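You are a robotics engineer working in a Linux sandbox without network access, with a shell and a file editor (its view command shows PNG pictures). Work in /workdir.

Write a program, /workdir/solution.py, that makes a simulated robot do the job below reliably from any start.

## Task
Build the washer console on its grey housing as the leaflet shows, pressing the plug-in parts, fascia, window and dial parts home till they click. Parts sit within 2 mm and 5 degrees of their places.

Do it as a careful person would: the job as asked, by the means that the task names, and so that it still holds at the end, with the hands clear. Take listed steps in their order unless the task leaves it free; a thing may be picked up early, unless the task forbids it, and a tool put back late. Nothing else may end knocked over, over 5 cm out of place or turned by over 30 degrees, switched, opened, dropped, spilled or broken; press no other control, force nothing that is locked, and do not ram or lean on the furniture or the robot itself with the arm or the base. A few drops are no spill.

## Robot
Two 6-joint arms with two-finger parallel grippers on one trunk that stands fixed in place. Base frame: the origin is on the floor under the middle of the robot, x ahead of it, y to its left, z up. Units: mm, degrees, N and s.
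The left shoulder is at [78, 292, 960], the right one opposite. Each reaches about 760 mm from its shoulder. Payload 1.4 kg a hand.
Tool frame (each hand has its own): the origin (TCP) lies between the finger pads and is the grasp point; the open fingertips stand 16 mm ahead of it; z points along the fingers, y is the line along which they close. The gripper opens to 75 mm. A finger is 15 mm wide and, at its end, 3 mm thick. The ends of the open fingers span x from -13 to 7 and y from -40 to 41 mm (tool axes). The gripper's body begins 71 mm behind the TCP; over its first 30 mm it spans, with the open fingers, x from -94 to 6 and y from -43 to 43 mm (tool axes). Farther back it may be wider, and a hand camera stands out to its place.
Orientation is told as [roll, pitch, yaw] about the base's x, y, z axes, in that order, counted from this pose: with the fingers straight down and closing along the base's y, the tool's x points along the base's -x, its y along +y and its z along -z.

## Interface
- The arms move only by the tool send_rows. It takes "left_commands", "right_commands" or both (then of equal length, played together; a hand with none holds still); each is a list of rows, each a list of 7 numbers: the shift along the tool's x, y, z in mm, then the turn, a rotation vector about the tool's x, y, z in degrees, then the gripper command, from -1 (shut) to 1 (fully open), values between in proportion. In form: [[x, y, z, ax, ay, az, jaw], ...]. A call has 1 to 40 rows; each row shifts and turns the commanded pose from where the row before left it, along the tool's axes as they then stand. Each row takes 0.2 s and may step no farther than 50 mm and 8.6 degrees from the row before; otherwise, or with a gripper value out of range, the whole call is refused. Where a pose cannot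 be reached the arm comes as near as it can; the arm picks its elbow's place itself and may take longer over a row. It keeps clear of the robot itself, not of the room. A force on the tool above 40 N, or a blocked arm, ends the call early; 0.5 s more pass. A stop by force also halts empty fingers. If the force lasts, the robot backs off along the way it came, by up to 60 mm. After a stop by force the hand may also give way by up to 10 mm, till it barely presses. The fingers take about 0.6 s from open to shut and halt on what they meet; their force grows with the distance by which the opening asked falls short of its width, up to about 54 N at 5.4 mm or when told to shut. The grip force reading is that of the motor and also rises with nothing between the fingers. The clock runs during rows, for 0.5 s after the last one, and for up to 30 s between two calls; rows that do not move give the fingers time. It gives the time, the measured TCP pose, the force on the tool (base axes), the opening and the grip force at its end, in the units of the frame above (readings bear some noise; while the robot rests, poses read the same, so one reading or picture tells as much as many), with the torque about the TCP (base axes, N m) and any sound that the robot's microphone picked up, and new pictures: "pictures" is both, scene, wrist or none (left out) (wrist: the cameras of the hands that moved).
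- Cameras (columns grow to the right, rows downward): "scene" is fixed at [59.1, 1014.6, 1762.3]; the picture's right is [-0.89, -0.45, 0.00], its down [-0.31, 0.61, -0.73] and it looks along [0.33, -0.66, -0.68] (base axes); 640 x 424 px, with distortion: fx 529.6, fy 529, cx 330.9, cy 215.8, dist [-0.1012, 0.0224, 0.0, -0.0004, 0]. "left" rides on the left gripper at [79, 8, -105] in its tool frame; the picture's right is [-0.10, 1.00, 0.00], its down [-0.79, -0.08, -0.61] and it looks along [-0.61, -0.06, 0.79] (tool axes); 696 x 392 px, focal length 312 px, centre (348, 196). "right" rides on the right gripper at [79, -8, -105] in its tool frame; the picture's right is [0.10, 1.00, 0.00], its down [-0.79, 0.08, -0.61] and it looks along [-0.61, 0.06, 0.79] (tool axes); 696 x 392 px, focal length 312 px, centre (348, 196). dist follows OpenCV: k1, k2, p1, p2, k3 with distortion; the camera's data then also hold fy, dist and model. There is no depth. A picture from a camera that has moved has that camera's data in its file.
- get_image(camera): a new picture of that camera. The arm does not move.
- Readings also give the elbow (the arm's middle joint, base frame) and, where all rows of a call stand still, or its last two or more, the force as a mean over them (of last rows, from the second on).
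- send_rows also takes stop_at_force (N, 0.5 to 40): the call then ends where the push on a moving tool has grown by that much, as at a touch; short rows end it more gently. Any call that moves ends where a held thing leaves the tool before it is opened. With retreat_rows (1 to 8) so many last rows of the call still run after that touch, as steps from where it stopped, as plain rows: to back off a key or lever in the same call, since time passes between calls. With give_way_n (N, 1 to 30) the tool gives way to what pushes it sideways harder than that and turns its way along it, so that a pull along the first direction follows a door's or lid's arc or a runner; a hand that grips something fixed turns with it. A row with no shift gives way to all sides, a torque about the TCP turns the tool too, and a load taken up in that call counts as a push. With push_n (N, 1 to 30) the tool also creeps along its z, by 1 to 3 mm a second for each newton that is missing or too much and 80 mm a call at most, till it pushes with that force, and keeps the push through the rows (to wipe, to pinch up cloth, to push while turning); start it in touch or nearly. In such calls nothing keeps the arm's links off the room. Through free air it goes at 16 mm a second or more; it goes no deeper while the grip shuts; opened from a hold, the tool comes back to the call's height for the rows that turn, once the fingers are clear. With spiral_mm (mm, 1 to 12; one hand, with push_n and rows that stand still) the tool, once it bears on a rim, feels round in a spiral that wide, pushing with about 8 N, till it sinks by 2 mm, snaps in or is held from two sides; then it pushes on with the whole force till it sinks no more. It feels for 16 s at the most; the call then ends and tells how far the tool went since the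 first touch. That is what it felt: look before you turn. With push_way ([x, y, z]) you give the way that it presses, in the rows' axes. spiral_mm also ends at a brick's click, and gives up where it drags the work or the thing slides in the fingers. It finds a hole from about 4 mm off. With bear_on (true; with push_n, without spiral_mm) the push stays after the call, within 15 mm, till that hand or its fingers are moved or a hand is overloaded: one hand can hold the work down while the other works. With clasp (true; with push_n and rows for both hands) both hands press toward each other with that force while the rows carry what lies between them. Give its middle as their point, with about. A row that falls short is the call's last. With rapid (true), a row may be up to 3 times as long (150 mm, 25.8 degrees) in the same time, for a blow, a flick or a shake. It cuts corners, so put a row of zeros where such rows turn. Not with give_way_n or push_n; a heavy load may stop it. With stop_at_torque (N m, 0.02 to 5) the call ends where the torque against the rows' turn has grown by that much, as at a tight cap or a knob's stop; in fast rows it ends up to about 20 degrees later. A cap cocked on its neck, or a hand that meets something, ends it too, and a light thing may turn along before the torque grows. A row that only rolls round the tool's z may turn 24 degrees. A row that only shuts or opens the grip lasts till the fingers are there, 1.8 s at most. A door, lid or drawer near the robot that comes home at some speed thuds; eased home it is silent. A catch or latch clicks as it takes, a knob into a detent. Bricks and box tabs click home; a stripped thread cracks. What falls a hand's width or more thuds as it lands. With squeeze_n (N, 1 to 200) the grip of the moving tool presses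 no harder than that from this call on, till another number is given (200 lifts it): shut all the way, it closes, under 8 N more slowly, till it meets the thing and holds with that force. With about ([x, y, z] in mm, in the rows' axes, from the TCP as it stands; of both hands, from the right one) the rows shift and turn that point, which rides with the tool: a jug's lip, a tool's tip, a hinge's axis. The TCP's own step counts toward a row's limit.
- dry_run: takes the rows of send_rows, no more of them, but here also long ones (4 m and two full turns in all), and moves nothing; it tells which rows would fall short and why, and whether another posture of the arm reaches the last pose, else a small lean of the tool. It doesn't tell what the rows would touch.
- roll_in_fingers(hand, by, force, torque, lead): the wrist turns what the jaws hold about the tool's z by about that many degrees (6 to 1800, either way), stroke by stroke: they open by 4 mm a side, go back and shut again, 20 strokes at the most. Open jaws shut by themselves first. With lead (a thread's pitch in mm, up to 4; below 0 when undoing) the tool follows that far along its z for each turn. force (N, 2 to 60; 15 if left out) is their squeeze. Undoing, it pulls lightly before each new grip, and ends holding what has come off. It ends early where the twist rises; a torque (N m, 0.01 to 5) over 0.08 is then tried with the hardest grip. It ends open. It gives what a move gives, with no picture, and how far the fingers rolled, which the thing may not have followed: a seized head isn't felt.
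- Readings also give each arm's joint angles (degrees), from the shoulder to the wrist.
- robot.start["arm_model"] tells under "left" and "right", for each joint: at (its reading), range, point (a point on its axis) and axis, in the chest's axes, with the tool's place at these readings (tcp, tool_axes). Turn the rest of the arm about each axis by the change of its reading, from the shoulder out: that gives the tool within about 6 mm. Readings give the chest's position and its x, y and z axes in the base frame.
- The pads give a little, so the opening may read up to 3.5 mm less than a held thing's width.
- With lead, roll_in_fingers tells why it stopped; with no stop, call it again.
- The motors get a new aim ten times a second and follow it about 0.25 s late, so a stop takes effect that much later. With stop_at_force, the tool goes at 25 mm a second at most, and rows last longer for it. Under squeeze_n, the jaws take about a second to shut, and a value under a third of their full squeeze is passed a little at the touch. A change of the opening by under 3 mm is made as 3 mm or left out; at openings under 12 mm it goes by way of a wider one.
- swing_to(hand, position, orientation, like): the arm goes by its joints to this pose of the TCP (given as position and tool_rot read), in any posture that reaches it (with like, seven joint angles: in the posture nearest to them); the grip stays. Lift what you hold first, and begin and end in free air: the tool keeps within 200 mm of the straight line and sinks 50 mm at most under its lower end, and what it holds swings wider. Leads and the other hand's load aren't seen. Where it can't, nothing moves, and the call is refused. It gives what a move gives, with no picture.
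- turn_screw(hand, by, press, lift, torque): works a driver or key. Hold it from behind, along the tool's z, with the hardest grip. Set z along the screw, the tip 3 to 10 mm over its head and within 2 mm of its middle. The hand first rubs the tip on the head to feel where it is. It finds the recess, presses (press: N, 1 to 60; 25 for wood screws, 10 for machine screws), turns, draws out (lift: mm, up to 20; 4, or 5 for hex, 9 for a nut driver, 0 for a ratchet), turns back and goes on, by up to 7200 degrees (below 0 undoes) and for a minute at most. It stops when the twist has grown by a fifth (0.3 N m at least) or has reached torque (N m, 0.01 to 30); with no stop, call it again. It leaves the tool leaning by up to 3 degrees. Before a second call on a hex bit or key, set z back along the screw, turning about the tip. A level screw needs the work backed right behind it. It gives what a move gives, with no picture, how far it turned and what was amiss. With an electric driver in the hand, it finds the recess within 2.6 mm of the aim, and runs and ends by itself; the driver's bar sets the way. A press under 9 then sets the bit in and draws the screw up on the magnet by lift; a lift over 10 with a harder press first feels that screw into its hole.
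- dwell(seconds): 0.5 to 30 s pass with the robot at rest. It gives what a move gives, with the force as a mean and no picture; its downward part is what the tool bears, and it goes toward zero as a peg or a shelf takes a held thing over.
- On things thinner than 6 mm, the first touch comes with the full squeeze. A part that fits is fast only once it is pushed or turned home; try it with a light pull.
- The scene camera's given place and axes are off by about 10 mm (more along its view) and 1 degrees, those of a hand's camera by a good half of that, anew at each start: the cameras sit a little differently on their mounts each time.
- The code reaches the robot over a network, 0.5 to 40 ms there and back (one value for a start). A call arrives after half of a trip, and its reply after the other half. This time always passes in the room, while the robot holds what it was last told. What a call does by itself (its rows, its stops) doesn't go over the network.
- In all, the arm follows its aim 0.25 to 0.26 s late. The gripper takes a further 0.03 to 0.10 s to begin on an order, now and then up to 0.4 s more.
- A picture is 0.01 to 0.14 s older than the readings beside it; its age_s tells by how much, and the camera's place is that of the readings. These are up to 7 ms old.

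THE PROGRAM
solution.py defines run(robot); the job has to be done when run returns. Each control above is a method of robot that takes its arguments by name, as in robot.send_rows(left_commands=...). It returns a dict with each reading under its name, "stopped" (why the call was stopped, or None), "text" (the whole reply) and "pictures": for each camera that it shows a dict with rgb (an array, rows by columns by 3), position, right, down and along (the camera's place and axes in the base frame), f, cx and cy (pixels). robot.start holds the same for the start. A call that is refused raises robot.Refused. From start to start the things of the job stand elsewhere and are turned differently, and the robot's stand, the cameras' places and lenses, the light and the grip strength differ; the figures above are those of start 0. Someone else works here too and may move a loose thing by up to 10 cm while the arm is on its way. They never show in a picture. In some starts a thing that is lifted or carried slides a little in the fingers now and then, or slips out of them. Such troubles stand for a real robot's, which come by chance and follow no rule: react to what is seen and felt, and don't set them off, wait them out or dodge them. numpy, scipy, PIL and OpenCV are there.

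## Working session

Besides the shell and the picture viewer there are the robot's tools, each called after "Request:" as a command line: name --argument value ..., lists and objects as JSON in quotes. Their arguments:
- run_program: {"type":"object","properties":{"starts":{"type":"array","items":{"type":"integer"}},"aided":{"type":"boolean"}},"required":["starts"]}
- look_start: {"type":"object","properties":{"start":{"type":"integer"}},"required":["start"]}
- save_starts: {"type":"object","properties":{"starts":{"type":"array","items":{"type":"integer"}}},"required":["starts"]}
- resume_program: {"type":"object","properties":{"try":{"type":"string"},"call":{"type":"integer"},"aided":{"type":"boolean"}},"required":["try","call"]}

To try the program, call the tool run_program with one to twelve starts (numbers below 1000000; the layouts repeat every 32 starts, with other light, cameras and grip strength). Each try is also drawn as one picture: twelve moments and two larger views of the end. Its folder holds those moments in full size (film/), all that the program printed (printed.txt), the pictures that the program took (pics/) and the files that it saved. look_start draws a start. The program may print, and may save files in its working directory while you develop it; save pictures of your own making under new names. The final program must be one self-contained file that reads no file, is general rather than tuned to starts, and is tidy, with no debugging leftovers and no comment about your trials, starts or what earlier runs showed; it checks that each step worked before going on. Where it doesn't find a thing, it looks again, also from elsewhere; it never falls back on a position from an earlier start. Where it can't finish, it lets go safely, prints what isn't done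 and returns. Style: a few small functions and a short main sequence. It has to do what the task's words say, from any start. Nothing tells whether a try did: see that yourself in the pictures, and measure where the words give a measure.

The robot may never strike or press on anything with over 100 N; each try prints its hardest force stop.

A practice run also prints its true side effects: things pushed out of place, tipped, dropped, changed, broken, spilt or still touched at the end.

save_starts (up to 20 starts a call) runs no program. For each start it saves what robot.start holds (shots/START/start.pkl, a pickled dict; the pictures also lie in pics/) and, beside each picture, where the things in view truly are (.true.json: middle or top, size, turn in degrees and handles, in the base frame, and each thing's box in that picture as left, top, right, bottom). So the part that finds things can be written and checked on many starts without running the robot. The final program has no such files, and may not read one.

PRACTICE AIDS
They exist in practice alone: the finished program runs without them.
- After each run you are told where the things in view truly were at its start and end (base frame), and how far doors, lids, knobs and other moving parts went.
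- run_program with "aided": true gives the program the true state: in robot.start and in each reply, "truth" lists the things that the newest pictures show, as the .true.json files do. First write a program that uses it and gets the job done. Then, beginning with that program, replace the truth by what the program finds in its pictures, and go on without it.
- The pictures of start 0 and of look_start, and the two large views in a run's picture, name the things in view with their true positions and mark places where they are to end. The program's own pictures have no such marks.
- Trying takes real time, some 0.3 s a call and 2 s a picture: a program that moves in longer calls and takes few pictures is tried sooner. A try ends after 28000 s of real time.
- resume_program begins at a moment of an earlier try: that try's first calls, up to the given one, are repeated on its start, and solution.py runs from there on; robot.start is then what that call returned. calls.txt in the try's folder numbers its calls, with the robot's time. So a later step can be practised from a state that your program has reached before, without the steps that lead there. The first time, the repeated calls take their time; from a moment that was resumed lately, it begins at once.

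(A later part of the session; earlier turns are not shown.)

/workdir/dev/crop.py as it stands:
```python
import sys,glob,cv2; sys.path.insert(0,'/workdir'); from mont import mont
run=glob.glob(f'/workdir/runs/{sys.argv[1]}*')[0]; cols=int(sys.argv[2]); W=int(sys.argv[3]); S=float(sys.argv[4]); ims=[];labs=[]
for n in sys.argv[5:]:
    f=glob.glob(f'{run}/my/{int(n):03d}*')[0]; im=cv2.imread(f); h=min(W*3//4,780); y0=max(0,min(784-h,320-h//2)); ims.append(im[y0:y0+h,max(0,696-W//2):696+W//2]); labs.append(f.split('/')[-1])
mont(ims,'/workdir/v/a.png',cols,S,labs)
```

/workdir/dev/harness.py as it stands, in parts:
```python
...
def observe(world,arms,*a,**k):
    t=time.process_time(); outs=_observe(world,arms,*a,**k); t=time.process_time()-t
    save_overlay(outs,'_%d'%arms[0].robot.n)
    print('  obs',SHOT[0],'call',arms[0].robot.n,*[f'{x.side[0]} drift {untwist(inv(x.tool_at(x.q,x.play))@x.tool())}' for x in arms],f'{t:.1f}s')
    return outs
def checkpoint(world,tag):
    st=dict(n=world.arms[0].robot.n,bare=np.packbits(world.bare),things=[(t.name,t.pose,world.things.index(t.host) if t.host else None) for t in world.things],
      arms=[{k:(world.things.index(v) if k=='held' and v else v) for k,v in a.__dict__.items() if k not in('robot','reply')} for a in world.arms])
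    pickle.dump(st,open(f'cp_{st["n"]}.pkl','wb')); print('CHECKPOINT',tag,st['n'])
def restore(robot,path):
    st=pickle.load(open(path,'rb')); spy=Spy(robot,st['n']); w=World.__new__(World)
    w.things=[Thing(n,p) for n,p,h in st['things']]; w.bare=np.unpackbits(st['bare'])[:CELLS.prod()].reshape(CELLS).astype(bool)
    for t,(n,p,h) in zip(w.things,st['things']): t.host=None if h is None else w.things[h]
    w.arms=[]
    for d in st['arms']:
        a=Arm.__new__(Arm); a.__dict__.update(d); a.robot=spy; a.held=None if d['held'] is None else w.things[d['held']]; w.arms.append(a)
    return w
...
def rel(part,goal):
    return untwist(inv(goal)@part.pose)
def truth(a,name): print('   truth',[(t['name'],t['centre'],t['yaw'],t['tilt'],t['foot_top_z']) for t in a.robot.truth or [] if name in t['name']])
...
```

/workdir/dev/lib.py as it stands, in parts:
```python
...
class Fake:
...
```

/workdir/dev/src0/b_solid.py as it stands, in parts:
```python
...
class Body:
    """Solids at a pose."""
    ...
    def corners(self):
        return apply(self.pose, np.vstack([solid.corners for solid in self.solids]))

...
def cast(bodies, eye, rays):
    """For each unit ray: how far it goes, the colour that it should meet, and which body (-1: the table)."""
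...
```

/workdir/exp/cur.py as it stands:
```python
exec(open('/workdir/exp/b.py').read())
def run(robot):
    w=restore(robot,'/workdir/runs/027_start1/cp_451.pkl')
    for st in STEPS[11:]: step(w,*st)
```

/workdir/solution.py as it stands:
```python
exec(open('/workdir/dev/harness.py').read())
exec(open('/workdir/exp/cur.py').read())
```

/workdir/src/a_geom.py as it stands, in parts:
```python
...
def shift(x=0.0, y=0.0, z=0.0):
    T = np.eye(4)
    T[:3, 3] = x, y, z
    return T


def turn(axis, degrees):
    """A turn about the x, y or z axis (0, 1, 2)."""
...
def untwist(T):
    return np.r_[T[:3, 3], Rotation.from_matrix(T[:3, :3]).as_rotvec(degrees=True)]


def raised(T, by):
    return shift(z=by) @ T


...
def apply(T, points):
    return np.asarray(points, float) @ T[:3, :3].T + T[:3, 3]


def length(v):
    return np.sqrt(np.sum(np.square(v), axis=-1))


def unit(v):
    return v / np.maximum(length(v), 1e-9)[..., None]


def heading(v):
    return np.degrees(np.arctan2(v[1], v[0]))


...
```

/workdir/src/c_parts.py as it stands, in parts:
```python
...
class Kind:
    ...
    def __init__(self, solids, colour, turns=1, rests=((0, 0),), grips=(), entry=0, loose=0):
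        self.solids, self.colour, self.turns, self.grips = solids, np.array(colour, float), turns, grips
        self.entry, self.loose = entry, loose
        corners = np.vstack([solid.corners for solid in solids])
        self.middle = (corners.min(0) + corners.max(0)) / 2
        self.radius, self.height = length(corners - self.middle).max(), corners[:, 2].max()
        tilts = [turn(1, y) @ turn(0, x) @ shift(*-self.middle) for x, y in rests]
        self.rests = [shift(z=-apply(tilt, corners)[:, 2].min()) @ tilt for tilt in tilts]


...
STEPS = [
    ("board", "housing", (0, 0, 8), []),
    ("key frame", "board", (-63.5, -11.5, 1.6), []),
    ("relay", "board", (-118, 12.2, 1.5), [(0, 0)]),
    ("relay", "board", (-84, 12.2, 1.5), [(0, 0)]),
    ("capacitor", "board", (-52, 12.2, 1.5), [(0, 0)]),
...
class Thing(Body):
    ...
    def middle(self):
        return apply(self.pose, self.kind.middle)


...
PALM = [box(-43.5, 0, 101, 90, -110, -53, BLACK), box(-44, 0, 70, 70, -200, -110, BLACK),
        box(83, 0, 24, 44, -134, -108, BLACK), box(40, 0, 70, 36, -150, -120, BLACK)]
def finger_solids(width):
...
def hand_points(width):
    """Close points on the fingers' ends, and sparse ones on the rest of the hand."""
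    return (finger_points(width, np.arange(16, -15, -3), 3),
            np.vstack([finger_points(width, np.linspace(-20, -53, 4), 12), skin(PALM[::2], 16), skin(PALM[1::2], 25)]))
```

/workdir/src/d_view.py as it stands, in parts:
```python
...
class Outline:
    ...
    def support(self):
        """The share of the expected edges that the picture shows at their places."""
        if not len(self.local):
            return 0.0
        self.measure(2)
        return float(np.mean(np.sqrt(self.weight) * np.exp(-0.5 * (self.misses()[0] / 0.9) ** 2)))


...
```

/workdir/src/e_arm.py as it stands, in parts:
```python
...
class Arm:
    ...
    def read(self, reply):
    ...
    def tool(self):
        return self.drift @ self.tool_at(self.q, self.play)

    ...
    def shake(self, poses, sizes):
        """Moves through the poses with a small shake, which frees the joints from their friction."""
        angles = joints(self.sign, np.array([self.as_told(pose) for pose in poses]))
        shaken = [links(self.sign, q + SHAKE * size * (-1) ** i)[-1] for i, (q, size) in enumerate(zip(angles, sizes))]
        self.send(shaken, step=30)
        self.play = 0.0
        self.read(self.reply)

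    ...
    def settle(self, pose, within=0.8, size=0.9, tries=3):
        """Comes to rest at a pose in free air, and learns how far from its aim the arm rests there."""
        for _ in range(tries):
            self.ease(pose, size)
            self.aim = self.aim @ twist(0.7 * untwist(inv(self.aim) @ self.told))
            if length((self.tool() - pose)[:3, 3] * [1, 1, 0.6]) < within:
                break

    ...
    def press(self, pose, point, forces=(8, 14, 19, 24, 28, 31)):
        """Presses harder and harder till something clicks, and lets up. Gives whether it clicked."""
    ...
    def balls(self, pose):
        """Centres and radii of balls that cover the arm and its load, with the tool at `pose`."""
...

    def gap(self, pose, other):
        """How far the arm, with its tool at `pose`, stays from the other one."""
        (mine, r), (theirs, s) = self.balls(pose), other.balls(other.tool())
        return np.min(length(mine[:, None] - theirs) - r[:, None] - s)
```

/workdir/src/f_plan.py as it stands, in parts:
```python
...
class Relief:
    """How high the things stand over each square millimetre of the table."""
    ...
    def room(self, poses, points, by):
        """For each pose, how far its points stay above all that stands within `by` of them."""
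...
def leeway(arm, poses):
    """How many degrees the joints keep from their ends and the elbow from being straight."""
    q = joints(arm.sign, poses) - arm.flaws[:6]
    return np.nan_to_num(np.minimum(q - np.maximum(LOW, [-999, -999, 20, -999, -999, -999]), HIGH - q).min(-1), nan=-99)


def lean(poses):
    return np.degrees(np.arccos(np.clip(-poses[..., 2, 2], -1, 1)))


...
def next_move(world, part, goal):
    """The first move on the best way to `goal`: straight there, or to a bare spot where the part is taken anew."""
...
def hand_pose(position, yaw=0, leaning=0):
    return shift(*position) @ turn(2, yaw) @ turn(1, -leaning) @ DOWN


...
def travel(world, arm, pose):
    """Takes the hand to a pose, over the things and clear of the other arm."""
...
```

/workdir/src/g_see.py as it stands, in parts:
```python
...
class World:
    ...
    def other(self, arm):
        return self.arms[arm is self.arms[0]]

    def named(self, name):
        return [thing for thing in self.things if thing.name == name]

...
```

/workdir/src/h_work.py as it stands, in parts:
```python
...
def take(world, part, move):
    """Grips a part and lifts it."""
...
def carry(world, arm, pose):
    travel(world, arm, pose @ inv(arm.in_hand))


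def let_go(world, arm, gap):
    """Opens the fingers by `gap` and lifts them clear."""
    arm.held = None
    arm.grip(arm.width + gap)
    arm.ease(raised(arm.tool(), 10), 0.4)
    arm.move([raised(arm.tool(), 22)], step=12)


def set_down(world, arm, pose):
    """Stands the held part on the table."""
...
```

View /workdir/v/a.png

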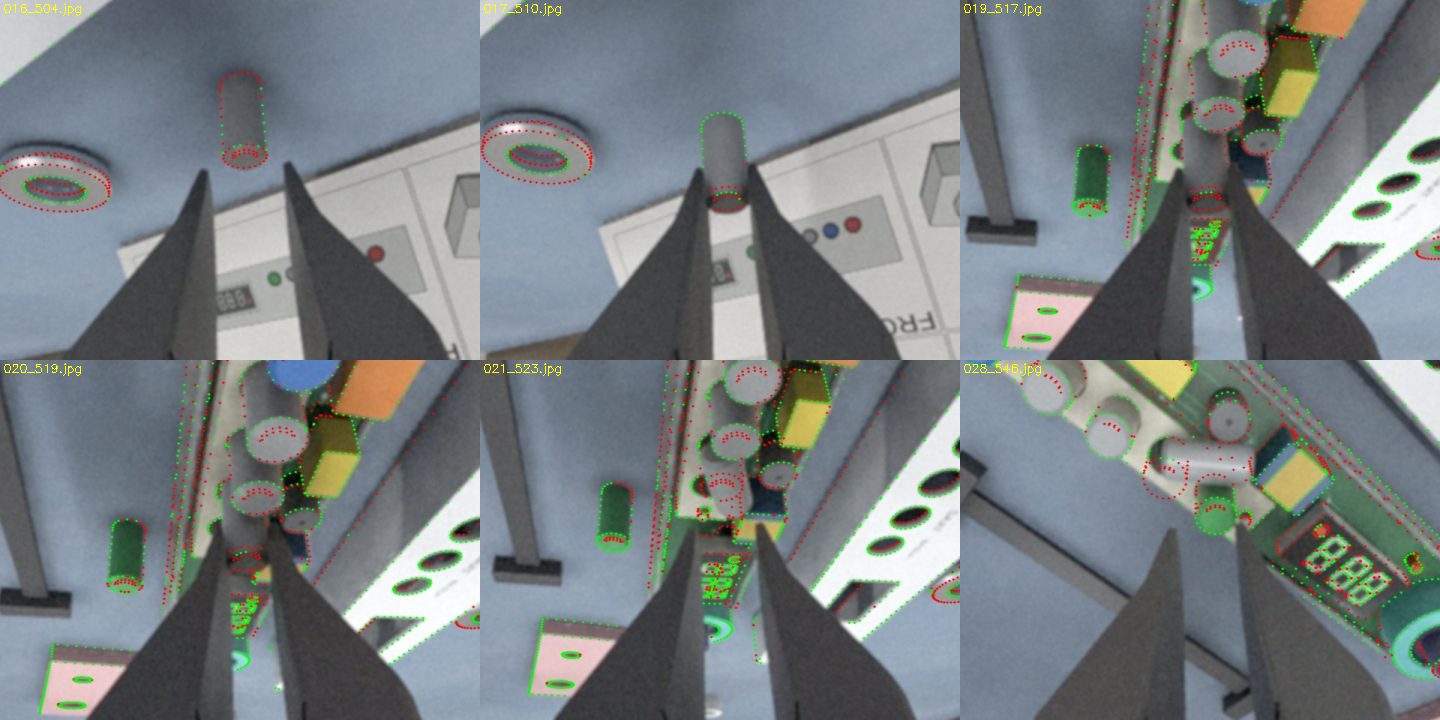

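```bash
cd /workdir; wc -l exp/*.py dev/*.py; grep -l push_n runs/*/solution.py exp/*.py; grep -h -o "push_n[^)]*" runs/*/solution.py exp/*.py | sort | uniq -c; cat dev/pm.py dev/ffit.py dev/cal1.py | cut -c1-220
```

```text
   21 exp/b.py
   82 exp/base.py
    4 exp/cur.py
   15 exp/e1.py
   21 exp/e2.py
   10 exp/e3.py
   17 exp/e4.py
   12 exp/e5.py
   29 exp/h.py
   26 exp/kin.py
   36 dev/armfit.py
   20 dev/back.py
   25 dev/bfit.py
   28 dev/bfit2.py
   18 dev/cal1.py
    5 dev/crop.py
   23 dev/crops.py
   40 dev/ffit.py
   59 dev/harness.py
   20 dev/lib.py
   27 dev/ortho.py
  118 dev/pm.py
   12 dev/show.py
   33 dev/small.py
   30 dev/small2.py
  731 total
runs/013_start1/solution.py
      1 push_n=f,push_way=list(A.aim[:3,:3].T@[0,0,-1]
# parametric models for fitting dimensions (development only)
import pickle,os,sys
BLUE_TOP=None
for f in ('a_geom','b_solid','d_view'): exec(open(f'/workdir/dev/src0/{f}.py').read())
BLUE_TOP=np.array([103.,120,139])
np.set_printoptions(precision=2,suppress=True,linewidth=170)
PAR=pickle.load(open('/workdir/dev/par.pkl','rb')) if os.path.exists('/workdir/dev/par.pkl') else {}
USED=[]
def P(n,d):
    if n not in USED: USED.append(n)
    return PAR.setdefault(n,float(d))
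BLACK=(58,58,60); GREY=(160,164,165); GREEN=(72,140,92); WHITE=(222,226,230); BRASS=(190,160,75); PINK=(225,175,178)
def board():
    t=P('b_t',1.6); ky=P('b_ky',-11.7); kx=P('b_kx',-63); kp=P('b_kp',20.8); sy=P('b_sy',12.2); sh=t+P('b_sh',5)
    def sock(x,y,l,w,il,iw,h): return box(x,y,l,w,t,h,BLACK,[box(x,y,il,iw,t,h)])
    def ring(x,y,d,i,h): return disc(x,y,d,t,h,BLACK,[disc(x,y,i,t,h)])
    S=[box(0,0,P('b_l',281),P('b_w',47),0,t,GREEN,[disc(P('b_hx',79),P('b_hy',15.7),P('b_hd',5.5),0,t)])]
    S+=[disc(kx+(i-2.5)*kp,ky,P('b_swd',8),t,t+P('b_swh',3),(75,75,76)) for i in range(6)]
    S+=[disc(kx+s*P('b_pin',67.7),ky,P('b_pind',4),t,t+P('b_pinh',16),(200,198,185)) for s in(-1,1)]
    S+=[sock(x,sy,P('b_rl',18.5),P('b_rw',12),P('b_ril',13),P('b_riw',7),sh) for x in (P('b_r1',-118.3),P('b_r2',-84.2))]
    S+=[sock(P('b_c',-51.2),sy,P('b_cl',18.5),P('b_cw',10),P('b_cil',13),P('b_ciw',5),sh),ring(P('b_z',-25),sy,P('b_zd',13),P('b_zi',7.5),sh)]
    S+=[sock(P('b_dx',45),P('b_dy',5.2),P('b_dl',31),P('b_dw',10),P('b_dil',26),P('b_diw',5),t+P('b_dh',14)),ring(P('b_ox',109.6),P('b_oy',-.3),P('b_od',26),P('b_oi',12.5),t+P('b_oh',6))]
    S+=[box(P('b_tx',5),P('b_ty',12.4),P('b_tl',21),P('b_tw',17.5),t,t+P('b_th',20),(70,100,160)),box(P('b_tx',5),P('b_ty',12.4),P('b_yl',12.5),P('b_yw',18),t,t+P('b_th',20)+.2,(215,180,85))]
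    return S
def housing():
    t=P('h_t',3); h=P('h_h',11)
    S=[box(0,0,P('h_l',294),P('h_w',60),0,t,GREY),box(0,0,P('h_ol',287),P('h_ow',53),t,h,GREY,[box(0,0,P('h_il',282),P('h_iw',48),t,h)]),
       disc(P('h_px',79),P('h_py',15.7),P('h_pd',4.5),t,P('h_ph',18),(200,75,65))]
    S+=[box(P(f'h_r{i}',x),0,P('h_rw',4),P('h_iw',48),t,P('h_rh',6),GREY) for i,x in enumerate((-135,-85,-35,20,60,110,135))]
    return S
def fascia():
    h=P('f_h',33); t=h-P('f_t',3)
    H=[disc(P('f_kx',-63)+(i-2.5)*P('f_kp',20.8),P('f_ky',-11.7),P('f_kd',15.5),t,h) for i in range(6)]+[disc(P('f_ox',109.6),P('f_oy',0),P('f_od',30),t,h),box(P('f_wx',45),P('f_wy',3),P('f_wl',50),P('f_ww',26),t,h)]
    return [box(0,0,P('f_l',294),P('f_w',60),0,h,WHITE,H+[box(0,0,288,54,0,t)])]
def frame():
    h=P('k_h',12)
    return [box(0,0,P('k_l',147),P('k_w',22),0,h,(205,200,170),[disc((i-2.5)*P('k_kp',20.8),0,P('k_kd',15),0,h) for i in range(6)]+[disc(s*P('k_pin',67.7),0,P('k_pd',5),0,h) for s in(-1,1)])]
def key(c): return lambda:[disc(0,0,P('key_d',14),0,P('key_h',30),c)]
def relay(): return [box(0,0,P('r_l',19),P('r_w',15),P('r_p',5),P('r_h',20),(215,110,55)),box(0,0,P('r_pl',12),P('r_pw',6),0,P('r_p',5),BRASS)]
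def capac(): return [box(0,0,P('c_l',18),P('c_w',11),P('c_p',5),P('c_h',20),(205,180,65)),box(0,0,P('c_pl',12),P('c_pw',4),0,P('c_p',5),BRASS)]
def buzzer(): return [disc(0,0,P('z_d',14),P('z_p',5),P('z_h',16),(75,75,76)),disc(0,0,P('z_pd',7),0,P('z_p',5),BRASS)]
def display(): return [box(0,0,P('d_l',50),P('d_w',24),P('d_p',6),P('d_h',16),(50,50,52)),box(0,P('d_py',0),P('d_pl',25),P('d_pw',4),0,P('d_p',6),BRASS)]
def rotor():
    c=(95,72,135); z=[0,P('o_z1',6),P('o_z2',17),P('o_z3',33),P('o_z4',44)]
    return [disc(0,0,P(f'o_d{i}',d),z[i],z[i+1],c) for i,d in enumerate((12,25,14,9))]
def lring(): return [disc(0,0,P('l_d',41),0,P('l_h',22),(70,170,160),[disc(0,0,P('l_i',26),0,P('l_h',22))])]
def knob(): return [disc(0,0,P('n_d',34),0,P('n_h',20),(200,203,203),[disc(0,0,P('n_i',22),P('n_z',15),P('n_h',20))])]
def bezel(): return [disc(0,0,P('e_d',46),P('e_z',4),P('e_h',9),(185,185,182),[disc(0,0,P('e_i',24),0,P('e_h',9))]),disc(0,0,P('e_sd',29),0,P('e_z',4),(120,120,120),[disc(0,0,P('e_i',24),0,P('e_h',9))])]
def bcap(): return [disc(0,0,P('p_d',28),P('p_z',4),P('p_h',8),(60,85,160)),disc(0,0,P('p_sd',21),0,P('p_z',4),(60,85,160))]
def window(): return [box(0,0,P('w_l',58),P('w_w',34),P('w_z',3),P('w_h',6),(150,120,125)),box(0,0,P('w_pl',51),P('w_pw',27),0,P('w_z',3),(60,60,62))]
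def tray1():
    h=P('t_h',12); z=h-8
    return [box(0,0,P('t_l',150),P('t_w',105),0,h,PINK,[box(-50,P('t_y',-30),P('t_sl',12.5),P('t_sw',7.5),z,h),box(0,P('t_y',-30),P('t_sl',12.5),P('t_sw',7.5),z,h),box(50,P('t_y',-30),P('t_cl',13),P('t_cw',5.5),z,h),
      box(P('t_dx',-30),P('t_dy',31),P('t_dl',28),P('t_dw',5.5),z,h),disc(P('t_zx',50),P('t_zy',25),P('t_zd',8),z,h)])]
def tray2():
    h=P('u_h',12); z=h-8
    return [box(0,0,P('u_l',150),P('u_w',110),0,h,PINK,[disc(P('u_ax',-45),P('u_ay',25),P('u_ad',34),z,h),disc(P('u_bx',-45),P('u_by',-38),P('u_bd',13.5),z,h),disc(P('u_cx',35),P('u_cy',-30),P('u_cd',24),z,h)])]
def finger(side,w):
    fx=P('g_x',6); dark=(45,45,46)
    lv=[(16,-P('g_heel',4),P('g_t0',1.8)),(P('g_z1',-8),-P('g_x1',25),P('g_t1',7.8)),(P('g_z2',-50),-P('g_x2',62),P('g_t2',25)),(-62,-94,P('g_t3',25))]
    S=[]
    for k,(a,b) in enumerate(zip(lv,lv[1:])):
        c=[(x,side*(w/2+y),z) for z,r,t in (a,b) for x,y in ((fx,0),(fx,t),(r,t*.5),(r,0))]
        S.append(hull(c,[(1,5),(3,7),(0,4)]*(k<2)+[(0,1),(0,3)]*(k==0),dark))
    return S
def gripper(w): return finger(1,w)+finger(-1,w)+[hull([(x,y,z) for x in(-94,7) for y in(-45,45) for z in(-100,-59)],[(0,1)],(45,45,46))]
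def mount(sg):
    T=shift(79,8*sg,-105); T[:3,:3]=Rotation.from_matrix(np.array([[-0.0975*sg,0.9952,0.001],[-0.7872,-0.077*sg,-0.6118],[-0.609,-0.06*sg,0.791]]).T).as_matrix(); return T
DOWN=np.diag([-1.,1,-1,1])
def tool(o,side):
    T=shift(*o[side+'_position']); T[:3,:3]=Rotation.from_euler('xyz',o[side+'_tool_rot'],degrees=True).as_matrix(); return T@DOWN
def draw(view,outs,s=2,g=0.7,bad=True):
    im=cv2.resize((255*(view.rgb.clip(0,255)/255)**g).astype(np.uint8)[:,:,::-1].copy(),None,fx=s,fy=s,interpolation=cv2.INTER_CUBIC)
    for o in outs:
        if not len(o.local): continue
        o.measure(2); m=o.misses()[0]; at=o.pixels()[0]
        for (x,y),w,e in zip((at+.5)*s-.5,o.weight,m):
            cv2.circle(im,(int(round(x*8)),int(round(y*8))),8,(0,255,0) if w>.2 and abs(e)<.8 else (0,0,255),-1,cv2.LINE_AA,3)
    return im
def shape_fit(items,frees,reach,prior=3.0,fixed=()):
    """items: (outline, model function)."""
    names=[];per={}
    for o,f in items:
        if id(f) not in per:
            USED.clear(); f(); ns=[n for n in USED if n not in fixed]; var=[]
            for n in ns:
                PAR[n]+=1e-3; var.append(f()); PAR[n]-=1e-3
            per[id(f)]=(ns,var); names+=[n for n in ns if n not in names]
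    nf=6*len(frees); N=nf+len(names); col={id(fr.owner):6*i for i,fr in enumerate(frees)}; byo={id(fr.owner):fr for fr in frees}
    pr=np.r_[np.concatenate([fr.sigma for fr in frees])**-2.,np.full(len(names),prior**-2)]
    H=np.diag(pr); g=pr*np.r_[np.concatenate([fr.value for fr in frees]),np.zeros(len(names))]; allm=[]
    for o,f in items:
        if len(o.local)<3: continue
        o.measure(reach); miss,pts,grad=o.misses(); eye=apply(inv(o.body.pose),o.view.pose[:3,3])
        base=np.vstack([s.edges(eye) for s in o.body.solids])
        idx=np.array([np.argmin(np.abs(base-np.r_[l,a]).sum(1)) for l,a in zip(o.local,o.along)])
        J=[];C=[]
        for own,sg in((o.body,1),(o.view,-1)):
            if id(own) in col: J.append(sg*byo[id(own)].jacobian(pts,grad)); C+=list(range(col[id(own)],col[id(own)]+6))
        for n,v in zip(*per[id(f)]):
            e=np.vstack([s.edges(eye) for s in v])
            if e.shape!=base.shape: continue
            J.append(np.sum(((e-base)[idx,:3]@o.body.pose[:3,:3].T)*grad,1)[:,None]*1e3); C.append(nf+names.index(n))
        J=np.hstack(J); sc=reach/3; w=o.weight/(1+(miss/sc)**2)**2/(.5*max(1,sc))**2
        H[np.ix_(C,C)]+=J.T@(J*w[:,None]); g[C]+=J.T@(w*miss); allm.append(miss[o.weight>.3])
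    st=np.linalg.solve(H,-g); sd=np.sqrt(np.diag(np.linalg.inv(H)))
    for i,fr in enumerate(frees): fr.nudge(st[6*i:6*i+6])
    for n,d in zip(names,st[nf:]): PAR[n]+=np.clip(d,-2,2)
    print('median miss',np.median(np.abs(np.concatenate(allm))).round(3),'max step',np.abs(st[nf:]).max().round(2))
    return dict(zip(names,sd[nf:]))
def save(): pickle.dump(PAR,open('/workdir/dev/par.pkl','wb'))
def load(run):
    L=pickle.load(open(f'/workdir/runs/{run}/log.pkl','rb'))
    for i,l in enumerate(L): l['cam']['rgb']=cv2.imread(f'/workdir/runs/{run}/my/{i:03d}.png')[:,:,::-1]; l['name']=f'{run[:3]}/{i}'
    return L
def image_shift(view,px):
    """turn the camera so that the model moves by px"""
    view.pose=view.pose@twist([0,0,0,np.degrees(px[1]/view.focal[1]),-np.degrees(px[0]/view.focal[0]),0])
exec(open('/workdir/dev/pm.py').read())
sys.path.insert(0,"/workdir"); from mont import mont
# fingers: tool frame placed at a vertical pose high over the table
T=shift(0,0,2000)@DOWN
groups=[]
L=load('009_start1')
groups+=[(-1,[(l['cam'],l['o']['right_grip_width']) for l in L[8:13]]),(1,[(l['cam'],l['o']['left_grip_width']) for l in L[14:19]])]
for s in range(0,32):
    d=pickle.load(open(f'/workdir/shots/{s}/start.pkl','rb'))
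    for side,sg in(('left',1),('right',-1)): groups.append((sg,[(d['pictures'][side],d[side+'_grip_width'])]))
class Shared(View):
    pose=property(lambda s:s.m.pose,lambda s,v:setattr(s.m,'pose',v))
    def __init__(s,pic,m): s.m=m; p=m.pose; View.__init__(s,pic,p)
G=[]
for sg,pics in groups:
    m=Body([],T@mount(sg)); vs=[(Shared(p,m),(lambda w=w:gripper(w)[:6])) for p,w in pics]
    fr=Free(m,np.array([3,3,3,.4,.4,.4]),T@shift(79,8*sg,-105))
    o=Outline(vs[0][0],Body(vs[0][1](),T)); px,sc=best_shift([o],20)
    fr.nudge(np.r_[-(mount(sg)[:3,:2]@px)*110/312,0,0,0]); G.append((m,fr,vs,sg))
for it,reach in enumerate((8,8,6,5,4,3,2,2,2,2)):
    items=[]
    for m,fr,vs,sg in G:
        for v,f in vs:
            o=Outline(v,Body(f(),T)); items.append((o,f))
    # shared camera: let the jacobian go to the shared owner
    class Prox: pass
    frees=[g[1] for g in G]
    for (o,f) in items:
        v=o.view; m=v.m; m.__dict__.update({k:getattr(v,k) for k in('focal','centre','size')}); 
    import types
    for o,f in items:
        o.real=o.view
    _id=id
    def id(x): return _id(x.m) if isinstance(x,Shared) else _id(x)
    sd=shape_fit(items,frees,reach,fixed=('g_x',)+(('g_heel','g_t0','g_z1','g_x1','g_t1','g_z2','g_x2','g_t2') if it<2 else ()))
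    del id
print({n:(round(PAR[n],2),round(sd[n],2)) for n in sd})
V=np.array([g[1].value for g in G]); sgs=np.array([g[3] for g in G])
print(V[:4]); print(V[sgs>0].mean(0),V[sgs<0].mean(0),V.std(0)); save()
mont([draw(o.view,[o],2)[240:720,200:1250] for o,f in (items[0],items[9],items[12],items[15])],'/workdir/v/a.png',2,0.9)
exec(open('/workdir/exp/h.py').read())
from scipy.optimize import least_squares
L=load('006_start1')+load('007_start1')+load('008_start1'); P1=pickle.load(open('dev/poses1.pkl','rb'))
class R: pass
for side in('left','right'):
    D=[]; r=R(); r.start=L[0]['o']; A=Arm(r,side)
    for l in L:
        if l['side']==side:
            A.read(l['o']); D.append((A.q,A.play,P1[l['name']],l['name']))
    x0=np.r_[np.zeros(6),1,3,3,{'left':[-2.5,-3.07,-5.13,-.23,.16,-.12],'right':[0.51,1.77,2.17,-.62,-.16,.09]}[side]]
    def res(x):
        A.flaws=x; t=shift(z=130)
        return np.r_[np.ravel([untwist(inv(A.tool_at(q,p)@A.mount()@t)@T@t)*[1,1,1,2,2,2] for q,p,T,n in D]),(x-x0)/np.r_[[3]*6,1,3,3,.05,.05,.05,.1,.1,.1]]
    s=least_squares(res,x0,loss='cauchy'); E=s.fun[:-15].reshape(-1,6)/[1,1,1,2,2,2]; print(side,s.x,np.median(np.abs(E),0)); FL[side]=s.x
    A.flaws=s.x
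    for (q,p,T,n),e in zip(D,E):
        if length(e[:3])>2.5: print(n,e); P1[n]=A.tool_at(q,p)@A.mount()
pickle.dump(FL,open('dev/fl1.pkl','wb'))
```

```bash
cd /workdir; python3 dev/crop.py 028 3 700 0.66 33 34 35 47 48 49 54 55 56; sed -n '120,139p;190,245p;279,299p' runs/028_start1/printed.txt | grep -v obs | cut -c1-200
```

```text
hover [ 2.67  0.6  12.61  0.49 -0.38 -0.02]
CHECKPOINT hover fascia 565
   => [-0.27  2.14  9.35  0.32 -0.26 -0.15]
   truth [('console fascia', [408.0, 3.0, 769.0], -89.0, 1, [751.0, 786.0])]
CHECKPOINT in 567
    press 8 567 [1.97 0.43 9.35] [-0.25 -0.32 -0.15] F [ 0.5 -0.8  4.1] w 59.8
    press 14 568 [ 1.   -0.2   7.29] [-0.25 -0.23  0.12] F [-1.7 -2.3  8.6] w 59.8
    press 19 569 [ 0.48 -0.65  6.91] [-0.25 -0.23  0.15] F [-0.6 -1.9 15.1] w 59.8
    press 24 570 [ 0.07 -0.73  5.83] [-0.15 -0.23  0.19] F [-0.1 -0.2 20.3] w 59.8
    press 28 571 [-1.22 -2.1  -3.77] [-0.15  0.72  0.29] F [ 1.2  0.5 20.3] w 59.2
    press 31 572 [-0.56 -1.07 -3.56] [0.25 0.43 0.24] F [-1.1 -0.8 24.9] w 59.6
PRESS False
   truth [('console fascia', [406.0, 2.0, 763.0], -89.0, 0, [747.0, 780.0])]
    grip 576 [ 0.1  -0.51  0.4 ] [-0.2  -0.    0.06] F [ 0.3 -0.5 -1. ] w 64.7
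    ease 577 [ 1.15 -0.26  1.07] [ 0.09 -0.09 -0.14] F [0.8 0.1 0. ] w 64.7
   => [-0.18  0.54  1.2  -0.01  0.05 -0.02] support 0.7435879466367306
   truth [('console fascia', [406.0, 2.0, 762.0], -89.0, 0, [745.0, 779.0])]
CHECKPOINT done fascia 579
hover [-0.48  1.04 10.97  1.15  0.02  0.12]
CHECKPOINT hover bezel 629
   => [-1.14  0.44 12.41  2.62  0.2  -0.66]
   truth []
CHECKPOINT in 631
    press 8 631 [ 0.81  0.58 12.79] [-2.15 -1.51 -0.66] F [ 0.8 -1.7  4.9] w 42.9
    press 14 632 [ 1.51 -0.2  10.45] [-0.35 -0.09  0.03] F [-0.3 -1.2 11.5] w 42.9
    press 19 633 [ 1.44 -0.6   9.36] [-0.31  0.03  0.07] F [ 0.1 -1.8 18.7] w 42.9
    press 24 634 [ 1.46 -1.01  8.28] [-0.44 -0.15  0.02] F [-1.2 -0.8 24.7] w 42.9
    press 28 635 [ 1.53 -1.5   7.59] [-0.65 -0.17  0.02] F [-0.2 -1.1 28.2] w 42.9
    press 31 636 [ 4.85 -2.5   7.25] [-0.34 -0.5  -0.75] F [-8.6 -4.4 30.6] w 43.1
PRESS False
   truth []
    grip 640 [-0.37  0.44  1.68] [ 0.14  0.17 -0.18] F [ 0.1  0.4 -0.5] w 48.0
    ease 641 [-0.39  0.15 -1.53] [-0.21  0.4  -0.02] F [ 0.  -0.1 -0.2] w 48.0
   => [-0.15  0.33  0.17 -0.01 -0.05 -0.01] support 0.22181746287182605
   truth []
CHECKPOINT done bezel 643
MOVE knob right 34 True leans 0.0 0.0 [ 409.3  -107.27  782.55]
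    grip 644 [ 0.06 -0.48  0.29] [-0.3   0.14 -0.15] F [ 0.9 -0.2 -1. ] w 42.9
    ease 648 [-0.51  1.51 -0.27] [-0.19  0.11 -0.06] F [-0.2 -0.3 -0.4] w 42.9
    ease 649 [ 0.    0.11 -0.48] [-0.17  0.21  0.14] F [1.5 0.3 0.2] w 42.9
    ease 651 [-0.72 -0.61 -0.27] [0.2  0.04 0.04] F [ 0.4  0.3 -0.4] w 42.9
    ease 652 [ 0.88 -0.4  -0.27] [-0.14 -0.06 -0.07] F [ 0.3 -0.5 -0.4] w 42.9
    ease 653 [-0.22 -0.41 -0.67] [-0.02  0.   -0.17] F [ 0.6  0.2 -0.1] w 42.9
    grip 654 [ 0.43 -0.36  0.49] [-0.1   0.03  0.15] F [-0.9  0.   0. ] w 32.8
in hand [-0.95 -0.02 -0.21  0.01  0.77 -0.02] w 32.8
    ease 660 [-1.23 -1.09 -0.74] [-0.01  0.14 -0.01] F [ 0.1  0.2 -0.9] w 32.8
    ease 661 [ 0.16  0.02 -0.05] [0.03 0.06 0.09] F [-0.8 -1.1  0.1] w 32.8
hover [ 0.35  0.12 14.53  0.52  0.09 -0.02]
CHECKPOINT hover knob 662
   => [ 0.73 -0.22  3.08 -0.39 -0.01  0.1 ]
   truth []
CHECKPOINT in 664
    press 8 664 [0.66 0.3  3.08] [-0.33 -0.21  0.1 ] F [0.4 0.3 2.3] w 32.8
    press 14 665 [-0.4   0.99  1.59] [-0.04  0.07  0.19] F [-0.3 -0.7  7.8] w 32.8
    press 19 666 [-0.95  0.92  0.81] [0.1  0.04 0.25] F [ 0.5 -0.5 16.3] w 32.8
    press 24 667 [-1.13  0.86  0.21] [0.   0.21 0.16] F [-0.9 -0.1 18.7] w 32.8
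    press 28 668 [-1.5   0.98 -0.49] [0.04 0.34 0.15] F [-0.7 -0.4 22.9] w 32.6
    press 31 669 [-3.36 -0.18 -2.38] [-0.21  0.77  0.19] F [-0.8 -1.5 27.4] w 32.6
PRESS False
   truth []
    grip 673 [-0.56 -0.09 -0.77] [ 0.19 -0.12 -0.04] F [ 0.1 -0.1  0.8] w 37.6
    ease 674 [-0.6  -0.38  0.63] [-0.19  0.13 -0.01] F [-0.5 -0.1  0.1] w 37.6
   => [0.09 0.18 0.34 0.12 0.06 0.  ] support 0.45568393020126774
   truth []
CHECKPOINT done knob 676
hover [ 0.73 -4.86  7.6  -2.59 -0.3  -0.23]
CHECKPOINT hover cap 714
   => [ 0.21 -2.21  2.57 -0.16 -0.14 -0.06]
   truth [('film capacitor', [419.0, 56.0, 760.0], 91.0, 0, [751.0, 770.0])]
CHECKPOINT in 716
    press 8 716 [ 1.25 -1.77  2.55] [-0.07 -0.2  -0.06] F [ 0.9 -0.3  1.4] w 28.6
    press 14 717 [ 0.16 -1.28  0.57] [-0.02 -0.07 -0.3 ] F [-0.5 -0.4  7.7] w 28.6
    press 19 718 [ 0.18 -1.37 -0.03] [-0.21  0.06 -0.2 ] F [ 0.1  0.3 14.5] w 28.6
    press 24 719 [-0.08 -1.55 -0.62] [-0.26  0.14 -0.03] F [ 0.5 -0.2 19.7] w 28.6
    press 28 720 [-0.44 -1.78 -1.31] [-0.26  0.14 -0.15] F [-0.1  0.2 24.8] w 28.6
    press 31 721 [-2.2  -2.86 -3.8 ] [-0.51  0.56 -0.06] F [-1.6 -1.2 27.2] w 28.6
   # 722 send_rows {'heard': 'snap, snap'}
PRESS True
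   truth [('film capacitor', [419.0, 56.0, 761.0], 91.0, 1, [751.0, 771.0])]
    grip 725 [-0.13 -0.03 -0.6 ] [-0.1   0.17 -0.05] F [-0.2 -0.7 -0.8] w 33.7
    ease 726 [-1.11 -0.67 -2.93] [-0.47  0.42  0.01] F [ 0.4 -0.6  0.3] w 33.7
   => [-0.09  0.25  0.27 -0.11 -0.   -0.  ] support 0.32735112532437866
   truth [('film capacitor', [419.0, 56.0, 761.0], 91.0, 1, [751.0, 771.0])]
CHECKPOINT done cap 728
```

View /workdir/v/a.png

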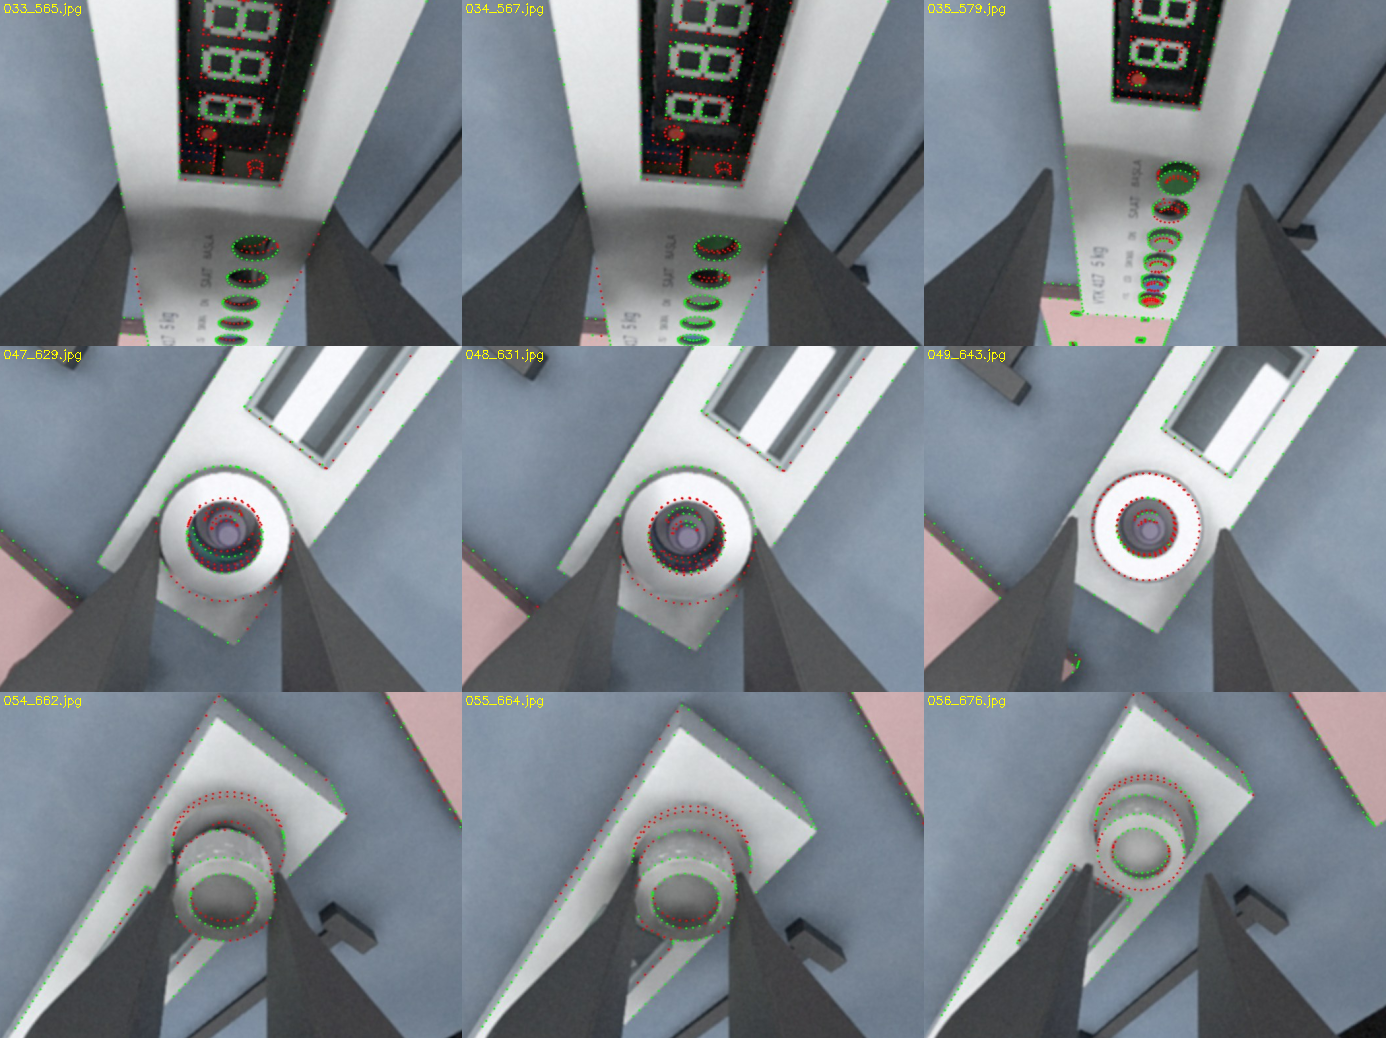

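```bash
cd /workdir; cat >> src/f_plan.py <<'EOF'


def watch_pose(world, arm, holder, place):
    """A pose from which `arm` sees well, from the side, how the other arm's load meets its place."""
    part, mount = holder.held, arm.mount()
    work = place @ inv(holder.in_hand)
    marks = apply(raised(place, part.kind.entry), part.kind.foot)
    point, sight = marks.mean(0), unit(marks.mean(0) - (work @ holder.mount())[:3, 3])
    around = [world.things, Body(finger_solids(holder.width) + PALM, raised(work, part.kind.entry))]
    bodies = [thing for thing in around[0] if thing is not part] + [around[1], Body(part.solids, raised(place, part.kind.entry))]
    eyes = point + np.array([(out * np.cos(a), out * np.sin(a), up) for a in np.radians(range(0, 360, 15))
                             for out in (120, 150, 190, 240, 300, 380) for up in (115, 150, 200)])
    merit = length(np.cross(unit(point - eyes), sight)) * length(unit(point - eyes)[:, :2]) ** 0.5 / length(point - eyes)
    poses = np.array([shift(*eye) @ turn(2, heading(point - eye)) for eye in eyes])[:, None] @ np.array(
        [hand_pose((0, 0, 0), yaw, leaning) @ shift(*-mount[:3, 3]) for yaw in range(-36, 37, 12) for leaning in range(0, 51, 10)])
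    local = np.einsum("...ji,...j->...i", (poses @ mount)[..., :3, :3], point - eyes[:, None])
    across, down = np.abs(local[..., 0] / local[..., 2]), local[..., 1] / local[..., 2]
    fair = (across < 0.8) & (down > -0.42) & (down < np.clip(across - 0.35, -0.15, 0.3)) & (leeway(arm, poses) > 6)
    relief, best = Relief([thing for thing in world.things if thing is not part]), (0, None)
    for number in np.argsort(-merit):
        if merit[number] > best[0] and fair[number].any():
            to = marks - eyes[number]
            seen = merit[number] * np.mean(cast(bodies, eyes[number], unit(to))[0] > length(to) - 2 * part.kind.foot_size)
            some = poses[number, fair[number]][np.argsort(across[number, fair[number]])] if seen > best[0] else poses[0, :0]
            for pose in some[relief.room(some, np.vstack(hand_points(round(arm.width))), 20) > 25]:
                if min(arm.gap(pose, holder, raised(work, up)) for up in (0, 50)) > 25:
                    best = seen, pose
                    break
    return best[1]
EOF
python3 - <<'EOF'
import re
p='/workdir/src/e_arm.py'; s=open(p).read()
s=s.replace('''    def gap(self, pose, other):
        """How far the arm, with its tool at `pose`, stays from the other one."""
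        (mine, r), (theirs, s) = self.balls(pose), other.balls(other.tool())''','''    def gap(self, pose, other, other_pose=None):
        """How far the arm, with its tool at `pose`, stays from the other one."""
        (mine, r), (theirs, s) = self.balls(pose), other.balls(other.tool() if other_pose is None else other_pose)''')
open(p,'w').write(s)
p='/workdir/src/c_parts.py'; s=open(p).read()
s=s.replace('''        tilts = [turn(1, y)''','''        self.foot = corners[corners[:, 2] < 0.1]
        self.foot_size = np.ptp(self.foot[:, :2], axis=0).min() / 2
        tilts = [turn(1, y)''')
open(p,'w').write(s)
EOF
cat > exp/b.py <<'EOF'
def lower(w,arm,goal,h0,h1,size=.5):
    n=int(h0-h1)+3; arm.shake([raised(goal(),h)@inv(arm.in_hand) for h in np.r_[np.linspace(h0,h1,n-3),h1,h1,h1]],[size]*(n-3)+[size*.7,size*.4,0])
def bring(w,name,host,place):
    part=min([t for t in w.named(name) if not t.host],key=lambda t:length(t.middle()[:2])); host=w.named(host)[0]; goal0=lambda: host.pose@shift(*place)
    while True:
        m=next_move(w,part,goal0()); arm=m.arm; print('MOVE',name,arm.side,m.width,m.final,'leans',lean(m.pick@m.grasp).round(),lean(m.put@m.grasp).round(),m.put[:3,3])
        take(w,part,m); print('in hand',untwist(arm.in_hand@m.grasp),'w',arm.width)
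        if m.final: break
        set_down(w,arm,m.put); print('stood',rel(part,m.put)); checkpoint(w,'stood')
    spin=inv(raised(goal0(),part.kind.loose))@m.put; goal=lambda: goal0()@spin
    carry(w,arm,raised(goal(),part.kind.entry+20))
    t=time.time(); W=watch_pose(w,w.other(arm),arm,goal()); print('watch',None if W is None else ((W@arm.mount())[:3,3]-goal()[:3,3],lean(W)),round(time.time()-t,1))
    travel(w,w.other(arm),W); observe(w,w.arms); print('in hand',untwist(arm.in_hand@m.grasp))
    arm.settle(raised(goal(),part.kind.entry+4)@inv(arm.in_hand)); observe(w,w.arms); print('hover',rel(part,goal()),'in hand',untwist(arm.in_hand@m.grasp)); checkpoint(w,'hover '+name)
    return part,host,arm,goal

def step(w,name,host,place,pr):
        part,host,arm,goal=bring(w,name,host,place); c=arm.clicks
        lower(w,arm,goal,part.kind.entry+4,part.kind.loose-2); observe(w,w.arms); print('   =>',rel(part,goal())); truth(arm,name); checkpoint(w,'in')
        if pr:
            T=goal()@inv(arm.in_hand)
            print('PRESS',arm.press(T,goal()[:3,3])); observe(w,w.arms); print('   =>',rel(part,goal())); truth(arm,name)
        part.host=host; let_go(w,arm,5); part.pose=goal(); o=observe(w,w.arms); print('   =>',rel(part,goal()),'support',support(o,part)); truth(arm,name); checkpoint(w,'done '+name)
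EOF
cat > exp/cur.py <<'EOF'
exec(open('/workdir/exp/b.py').read())
def run(robot):
    w=restore(robot,'/workdir/runs/028_start1/cp_498.pkl')
    for st in STEPS[13:]: step(w,*st)
EOF
cat > /tmp/t.py <<'EOF'
exec(open('/workdir/dev/harness.py').read())
for cp,(name,host,place,pr) in ((517,STEPS[13]),(565,STEPS[15]),(629,STEPS[17]),(662,STEPS[18])):
    w=restore(Fake(1) and type('R',(),dict(start=None,Refused=None)),f'/workdir/runs/028_start1/cp_{cp}.pkl')
    arm=[a for a in w.arms if a.held][0]; goal=raised(arm.held.pose,-14)
    t=time.time(); W=watch_pose(w,w.other(arm),arm,goal); print(name,arm.side,(W@arm.mount())[:3,3]-goal[:3,3],(arm.tool()@arm.mount())[:3,3]-goal[:3,3],lean(W),time.time()-t)
EOF
python3 /tmp/t.py
```

```text
grey key left [-222.62 -206.84  131.99] [-29.99 118.2  115.95] 50.0 2.1176016330718994
fascia right [ 68.09 283.54 115.98] [   6.26 -102.79  122.73] 40.00000000000001 1.5228922367095947
bezel right [108.79 207.96 112.17] [-19.81  21.31 152.79] 29.999999999999993 0.6943650245666504
knob right [-10.15 294.09 118.01] [ 46.82 -67.02 138.61] 50.0 1.6607306003570557
```

Request:
resume_program --try "028_start1" --call 498 --aided true

```text
start 1: the program crashed; ended at 1142 s after 147 calls; force stops 0; side effects: wb fascia is still touched; picture: runs/029_start1/film.png
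truly, at the start (base frame, mm): console housing middle [410.0, 0.0, 749.0], turned -90.0 degrees; circuit board middle [315.0, 0.0, 763.0], turned -90.0 degrees; key frame middle [540.0, 266.0, 746.0], turned -105.0 degrees; red push key middle [243.0, -179.0, 755.0], turned 113.0 degrees; blue push key middle [218.0, -269.0, 755.0], turned -95.0 degrees; grey push key middle [586.0, 17.0, 755.0], turned -54.0 degrees; grey push key middle [207.0, 159.0, 755.0], turned 65.0 degrees; grey push key middle [255.0, 19.0, 755.0], turned -30.0 degrees; green push key middle [359.0, -21.0, 755.0], turned 96.0 degrees; light ring middle [534.0, -303.0, 751.0], turned 24.0 degrees; console fascia middle [490.0, -14.0, 756.0], turned -89.0 degrees; relay middle [611.0, 236.0, 747.0], turned -3.0 degrees; relay middle [321.0, 203.0, 747.0], turned -22.0 degrees; film capacitor middle [207.0, 57.0, 745.0], turned 56.0 degrees; buzzer middle [588.0, 78.0, 748.0], turned -117.0 degrees; time display middle [502.0, 404.0, 746.0], turned -48.0 degrees
truly, at the end (base frame, mm): console housing middle [407.0, 2.0, 749.0], turned -89.0 degrees; circuit board middle [408.0, 2.0, 759.0], turned -89.0 degrees; key frame middle [396.0, 65.0, 756.0], turned 91.0 degrees; red push key middle [395.0, 118.0, 768.0], turned 143.0 degrees; blue push key middle [395.0, 97.0, 768.0], turned -155.0 degrees; grey push key middle [396.0, 34.0, 768.0], turned -99.0 degrees; grey push key middle [396.0, 55.0, 768.0], turned 8.0 degrees; grey push key middle [395.0, 76.0, 768.0], turned -165.0 degrees; green push key middle [396.0, 13.0, 768.0], turned 98.0 degrees; light ring middle [410.0, -107.0, 761.0], turned 25.0 degrees; console fascia middle [407.0, 2.0, 761.0], turned -89.0 degrees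; time display middle [408.0, -44.0, 764.0], turned -90.0 degrees; selector rotor middle [409.0, -108.0, 772.0], turned 132.0 degrees; display window middle [406.0, -42.0, 782.0], turned -89.0 degrees; dial bezel middle [582.0, -76.0, 745.0], turned -113.0 degrees; programme grip middle [461.0, -379.0, 749.0], turned -28.0 degrees
 0.3  1.4] w 33.2
    ease 629 [-0.59 -1.07 -0.07] [-0.15  0.27  0.22] F [ 0.2  0.2 -0.2] w 33.2
  obs 42 call 631 l drift [-0.25  0.51  0.52  0.04 -0.12  0.15] r drift [ 1.01 -1.46 -1.86  0.4  -0.06  0.19] 0.8s
hover [-0.65 -3.24  6.94 -0.35  0.4   0.39] in hand [ 1.13  0.07 -0.8  -0.37 -0.13  0.12]
CHECKPOINT hover window 631
  obs 44 call 634 l drift [-0.98  1.26  0.31 -0.1  -0.04  0.12] r drift [-0.01 -0.7   0.09  0.54  0.16  0.09] 0.8s
   => [-0.68 -2.68  4.36  0.34 -1.7   0.39]
   truth [('display window', [406.0, -42.0, 782.0], -89.0, 0, [777.0, 786.0])]
CHECKPOINT in 634
    press 8 634 [-2.83  1.22  4.29] [-1.7  -0.36  0.39] F [0.4 0.6 3.8] w 33.2
    press 14 635 [-3.    1.2   3.09] [-1.    0.04  0.36] F [ 1.1  1.5 12. ] w 33.2
    press 19 636 [-3.82  1.47  2.21] [-0.21  0.24  0.39] F [-1.3 -0.7 16.4] w 33.2
PRESS False
  obs 46 call 639 l drift [-0.88  1.14  0.11 -0.13 -0.03  0.07] r drift [ 0.27 -1.64 -1.71  0.57  0.19  0.12] 1.0s
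   => [-0.61 -2.58  4.13 -0.5  -1.53  0.22]
   truth [('display window', [406.0, -42.0, 782.0], -89.0, 0, [777.0, 786.0])]
    grip 640 [ 0.83  1.29 -2.96] [0.39 0.   0.11] F [-0.8 -0.7 13.8] w 38.5
    ease 641 [ 0.95 -1.25 -9.47] [ 0.89  0.1  -0.12] F [-1.1 -0.1 10.5] w 38.3
  obs 48 call 644 l drift [-1.04  1.02  0.03 -0.17 -0.    0.02] r drift [ 0.05 -1.48 -0.45  0.49  0.11  0.16] 0.9s
   => [-0.4   0.05  0.49 -0.02 -0.12  0.02] support 0.1399879171106345
   truth [('display window', [406.0, -42.0, 782.0], -89.0, 0, [777.0, 786.0])]
CHECKPOINT done window 644
MOVE bezel right 45 True leans 14.0 15.0 [ 410.41 -107.69  773.48]
    grip 645 [-5.42 -1.68  0.51] [-0.17  1.2  -0.73] F [-1.1  0.5  7.6] w 53.9
Traceback (most recent call last):
  File "<string>", line 4, in run
  File "<string>", line 18, in step
  File "<string>", line 7, in bring
  File "/workdir/src/h_work.py", line 12, in take
    travel(world, arm, raised(part.pose @ move.grasp, 30))
    ~~~~~~^^^^^^^^^^^^^^^^^^^^^^^^^^^^^^^^^^^^^^^^^^^^^^^^
  File "/workdir/src/f_plan.py", line 198, in travel
    travel(world, other, park_pose(other))
    ~~~~~~^^^^^^^^^^^^^^^^^^^^^^^^^^^^^^^^
  File "/workdir/src/f_plan.py", line 202, in travel
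    raise Trouble(f"no clear way for the {arm.side} arm")
<run_path>.Trouble: no clear way for the left arm
```

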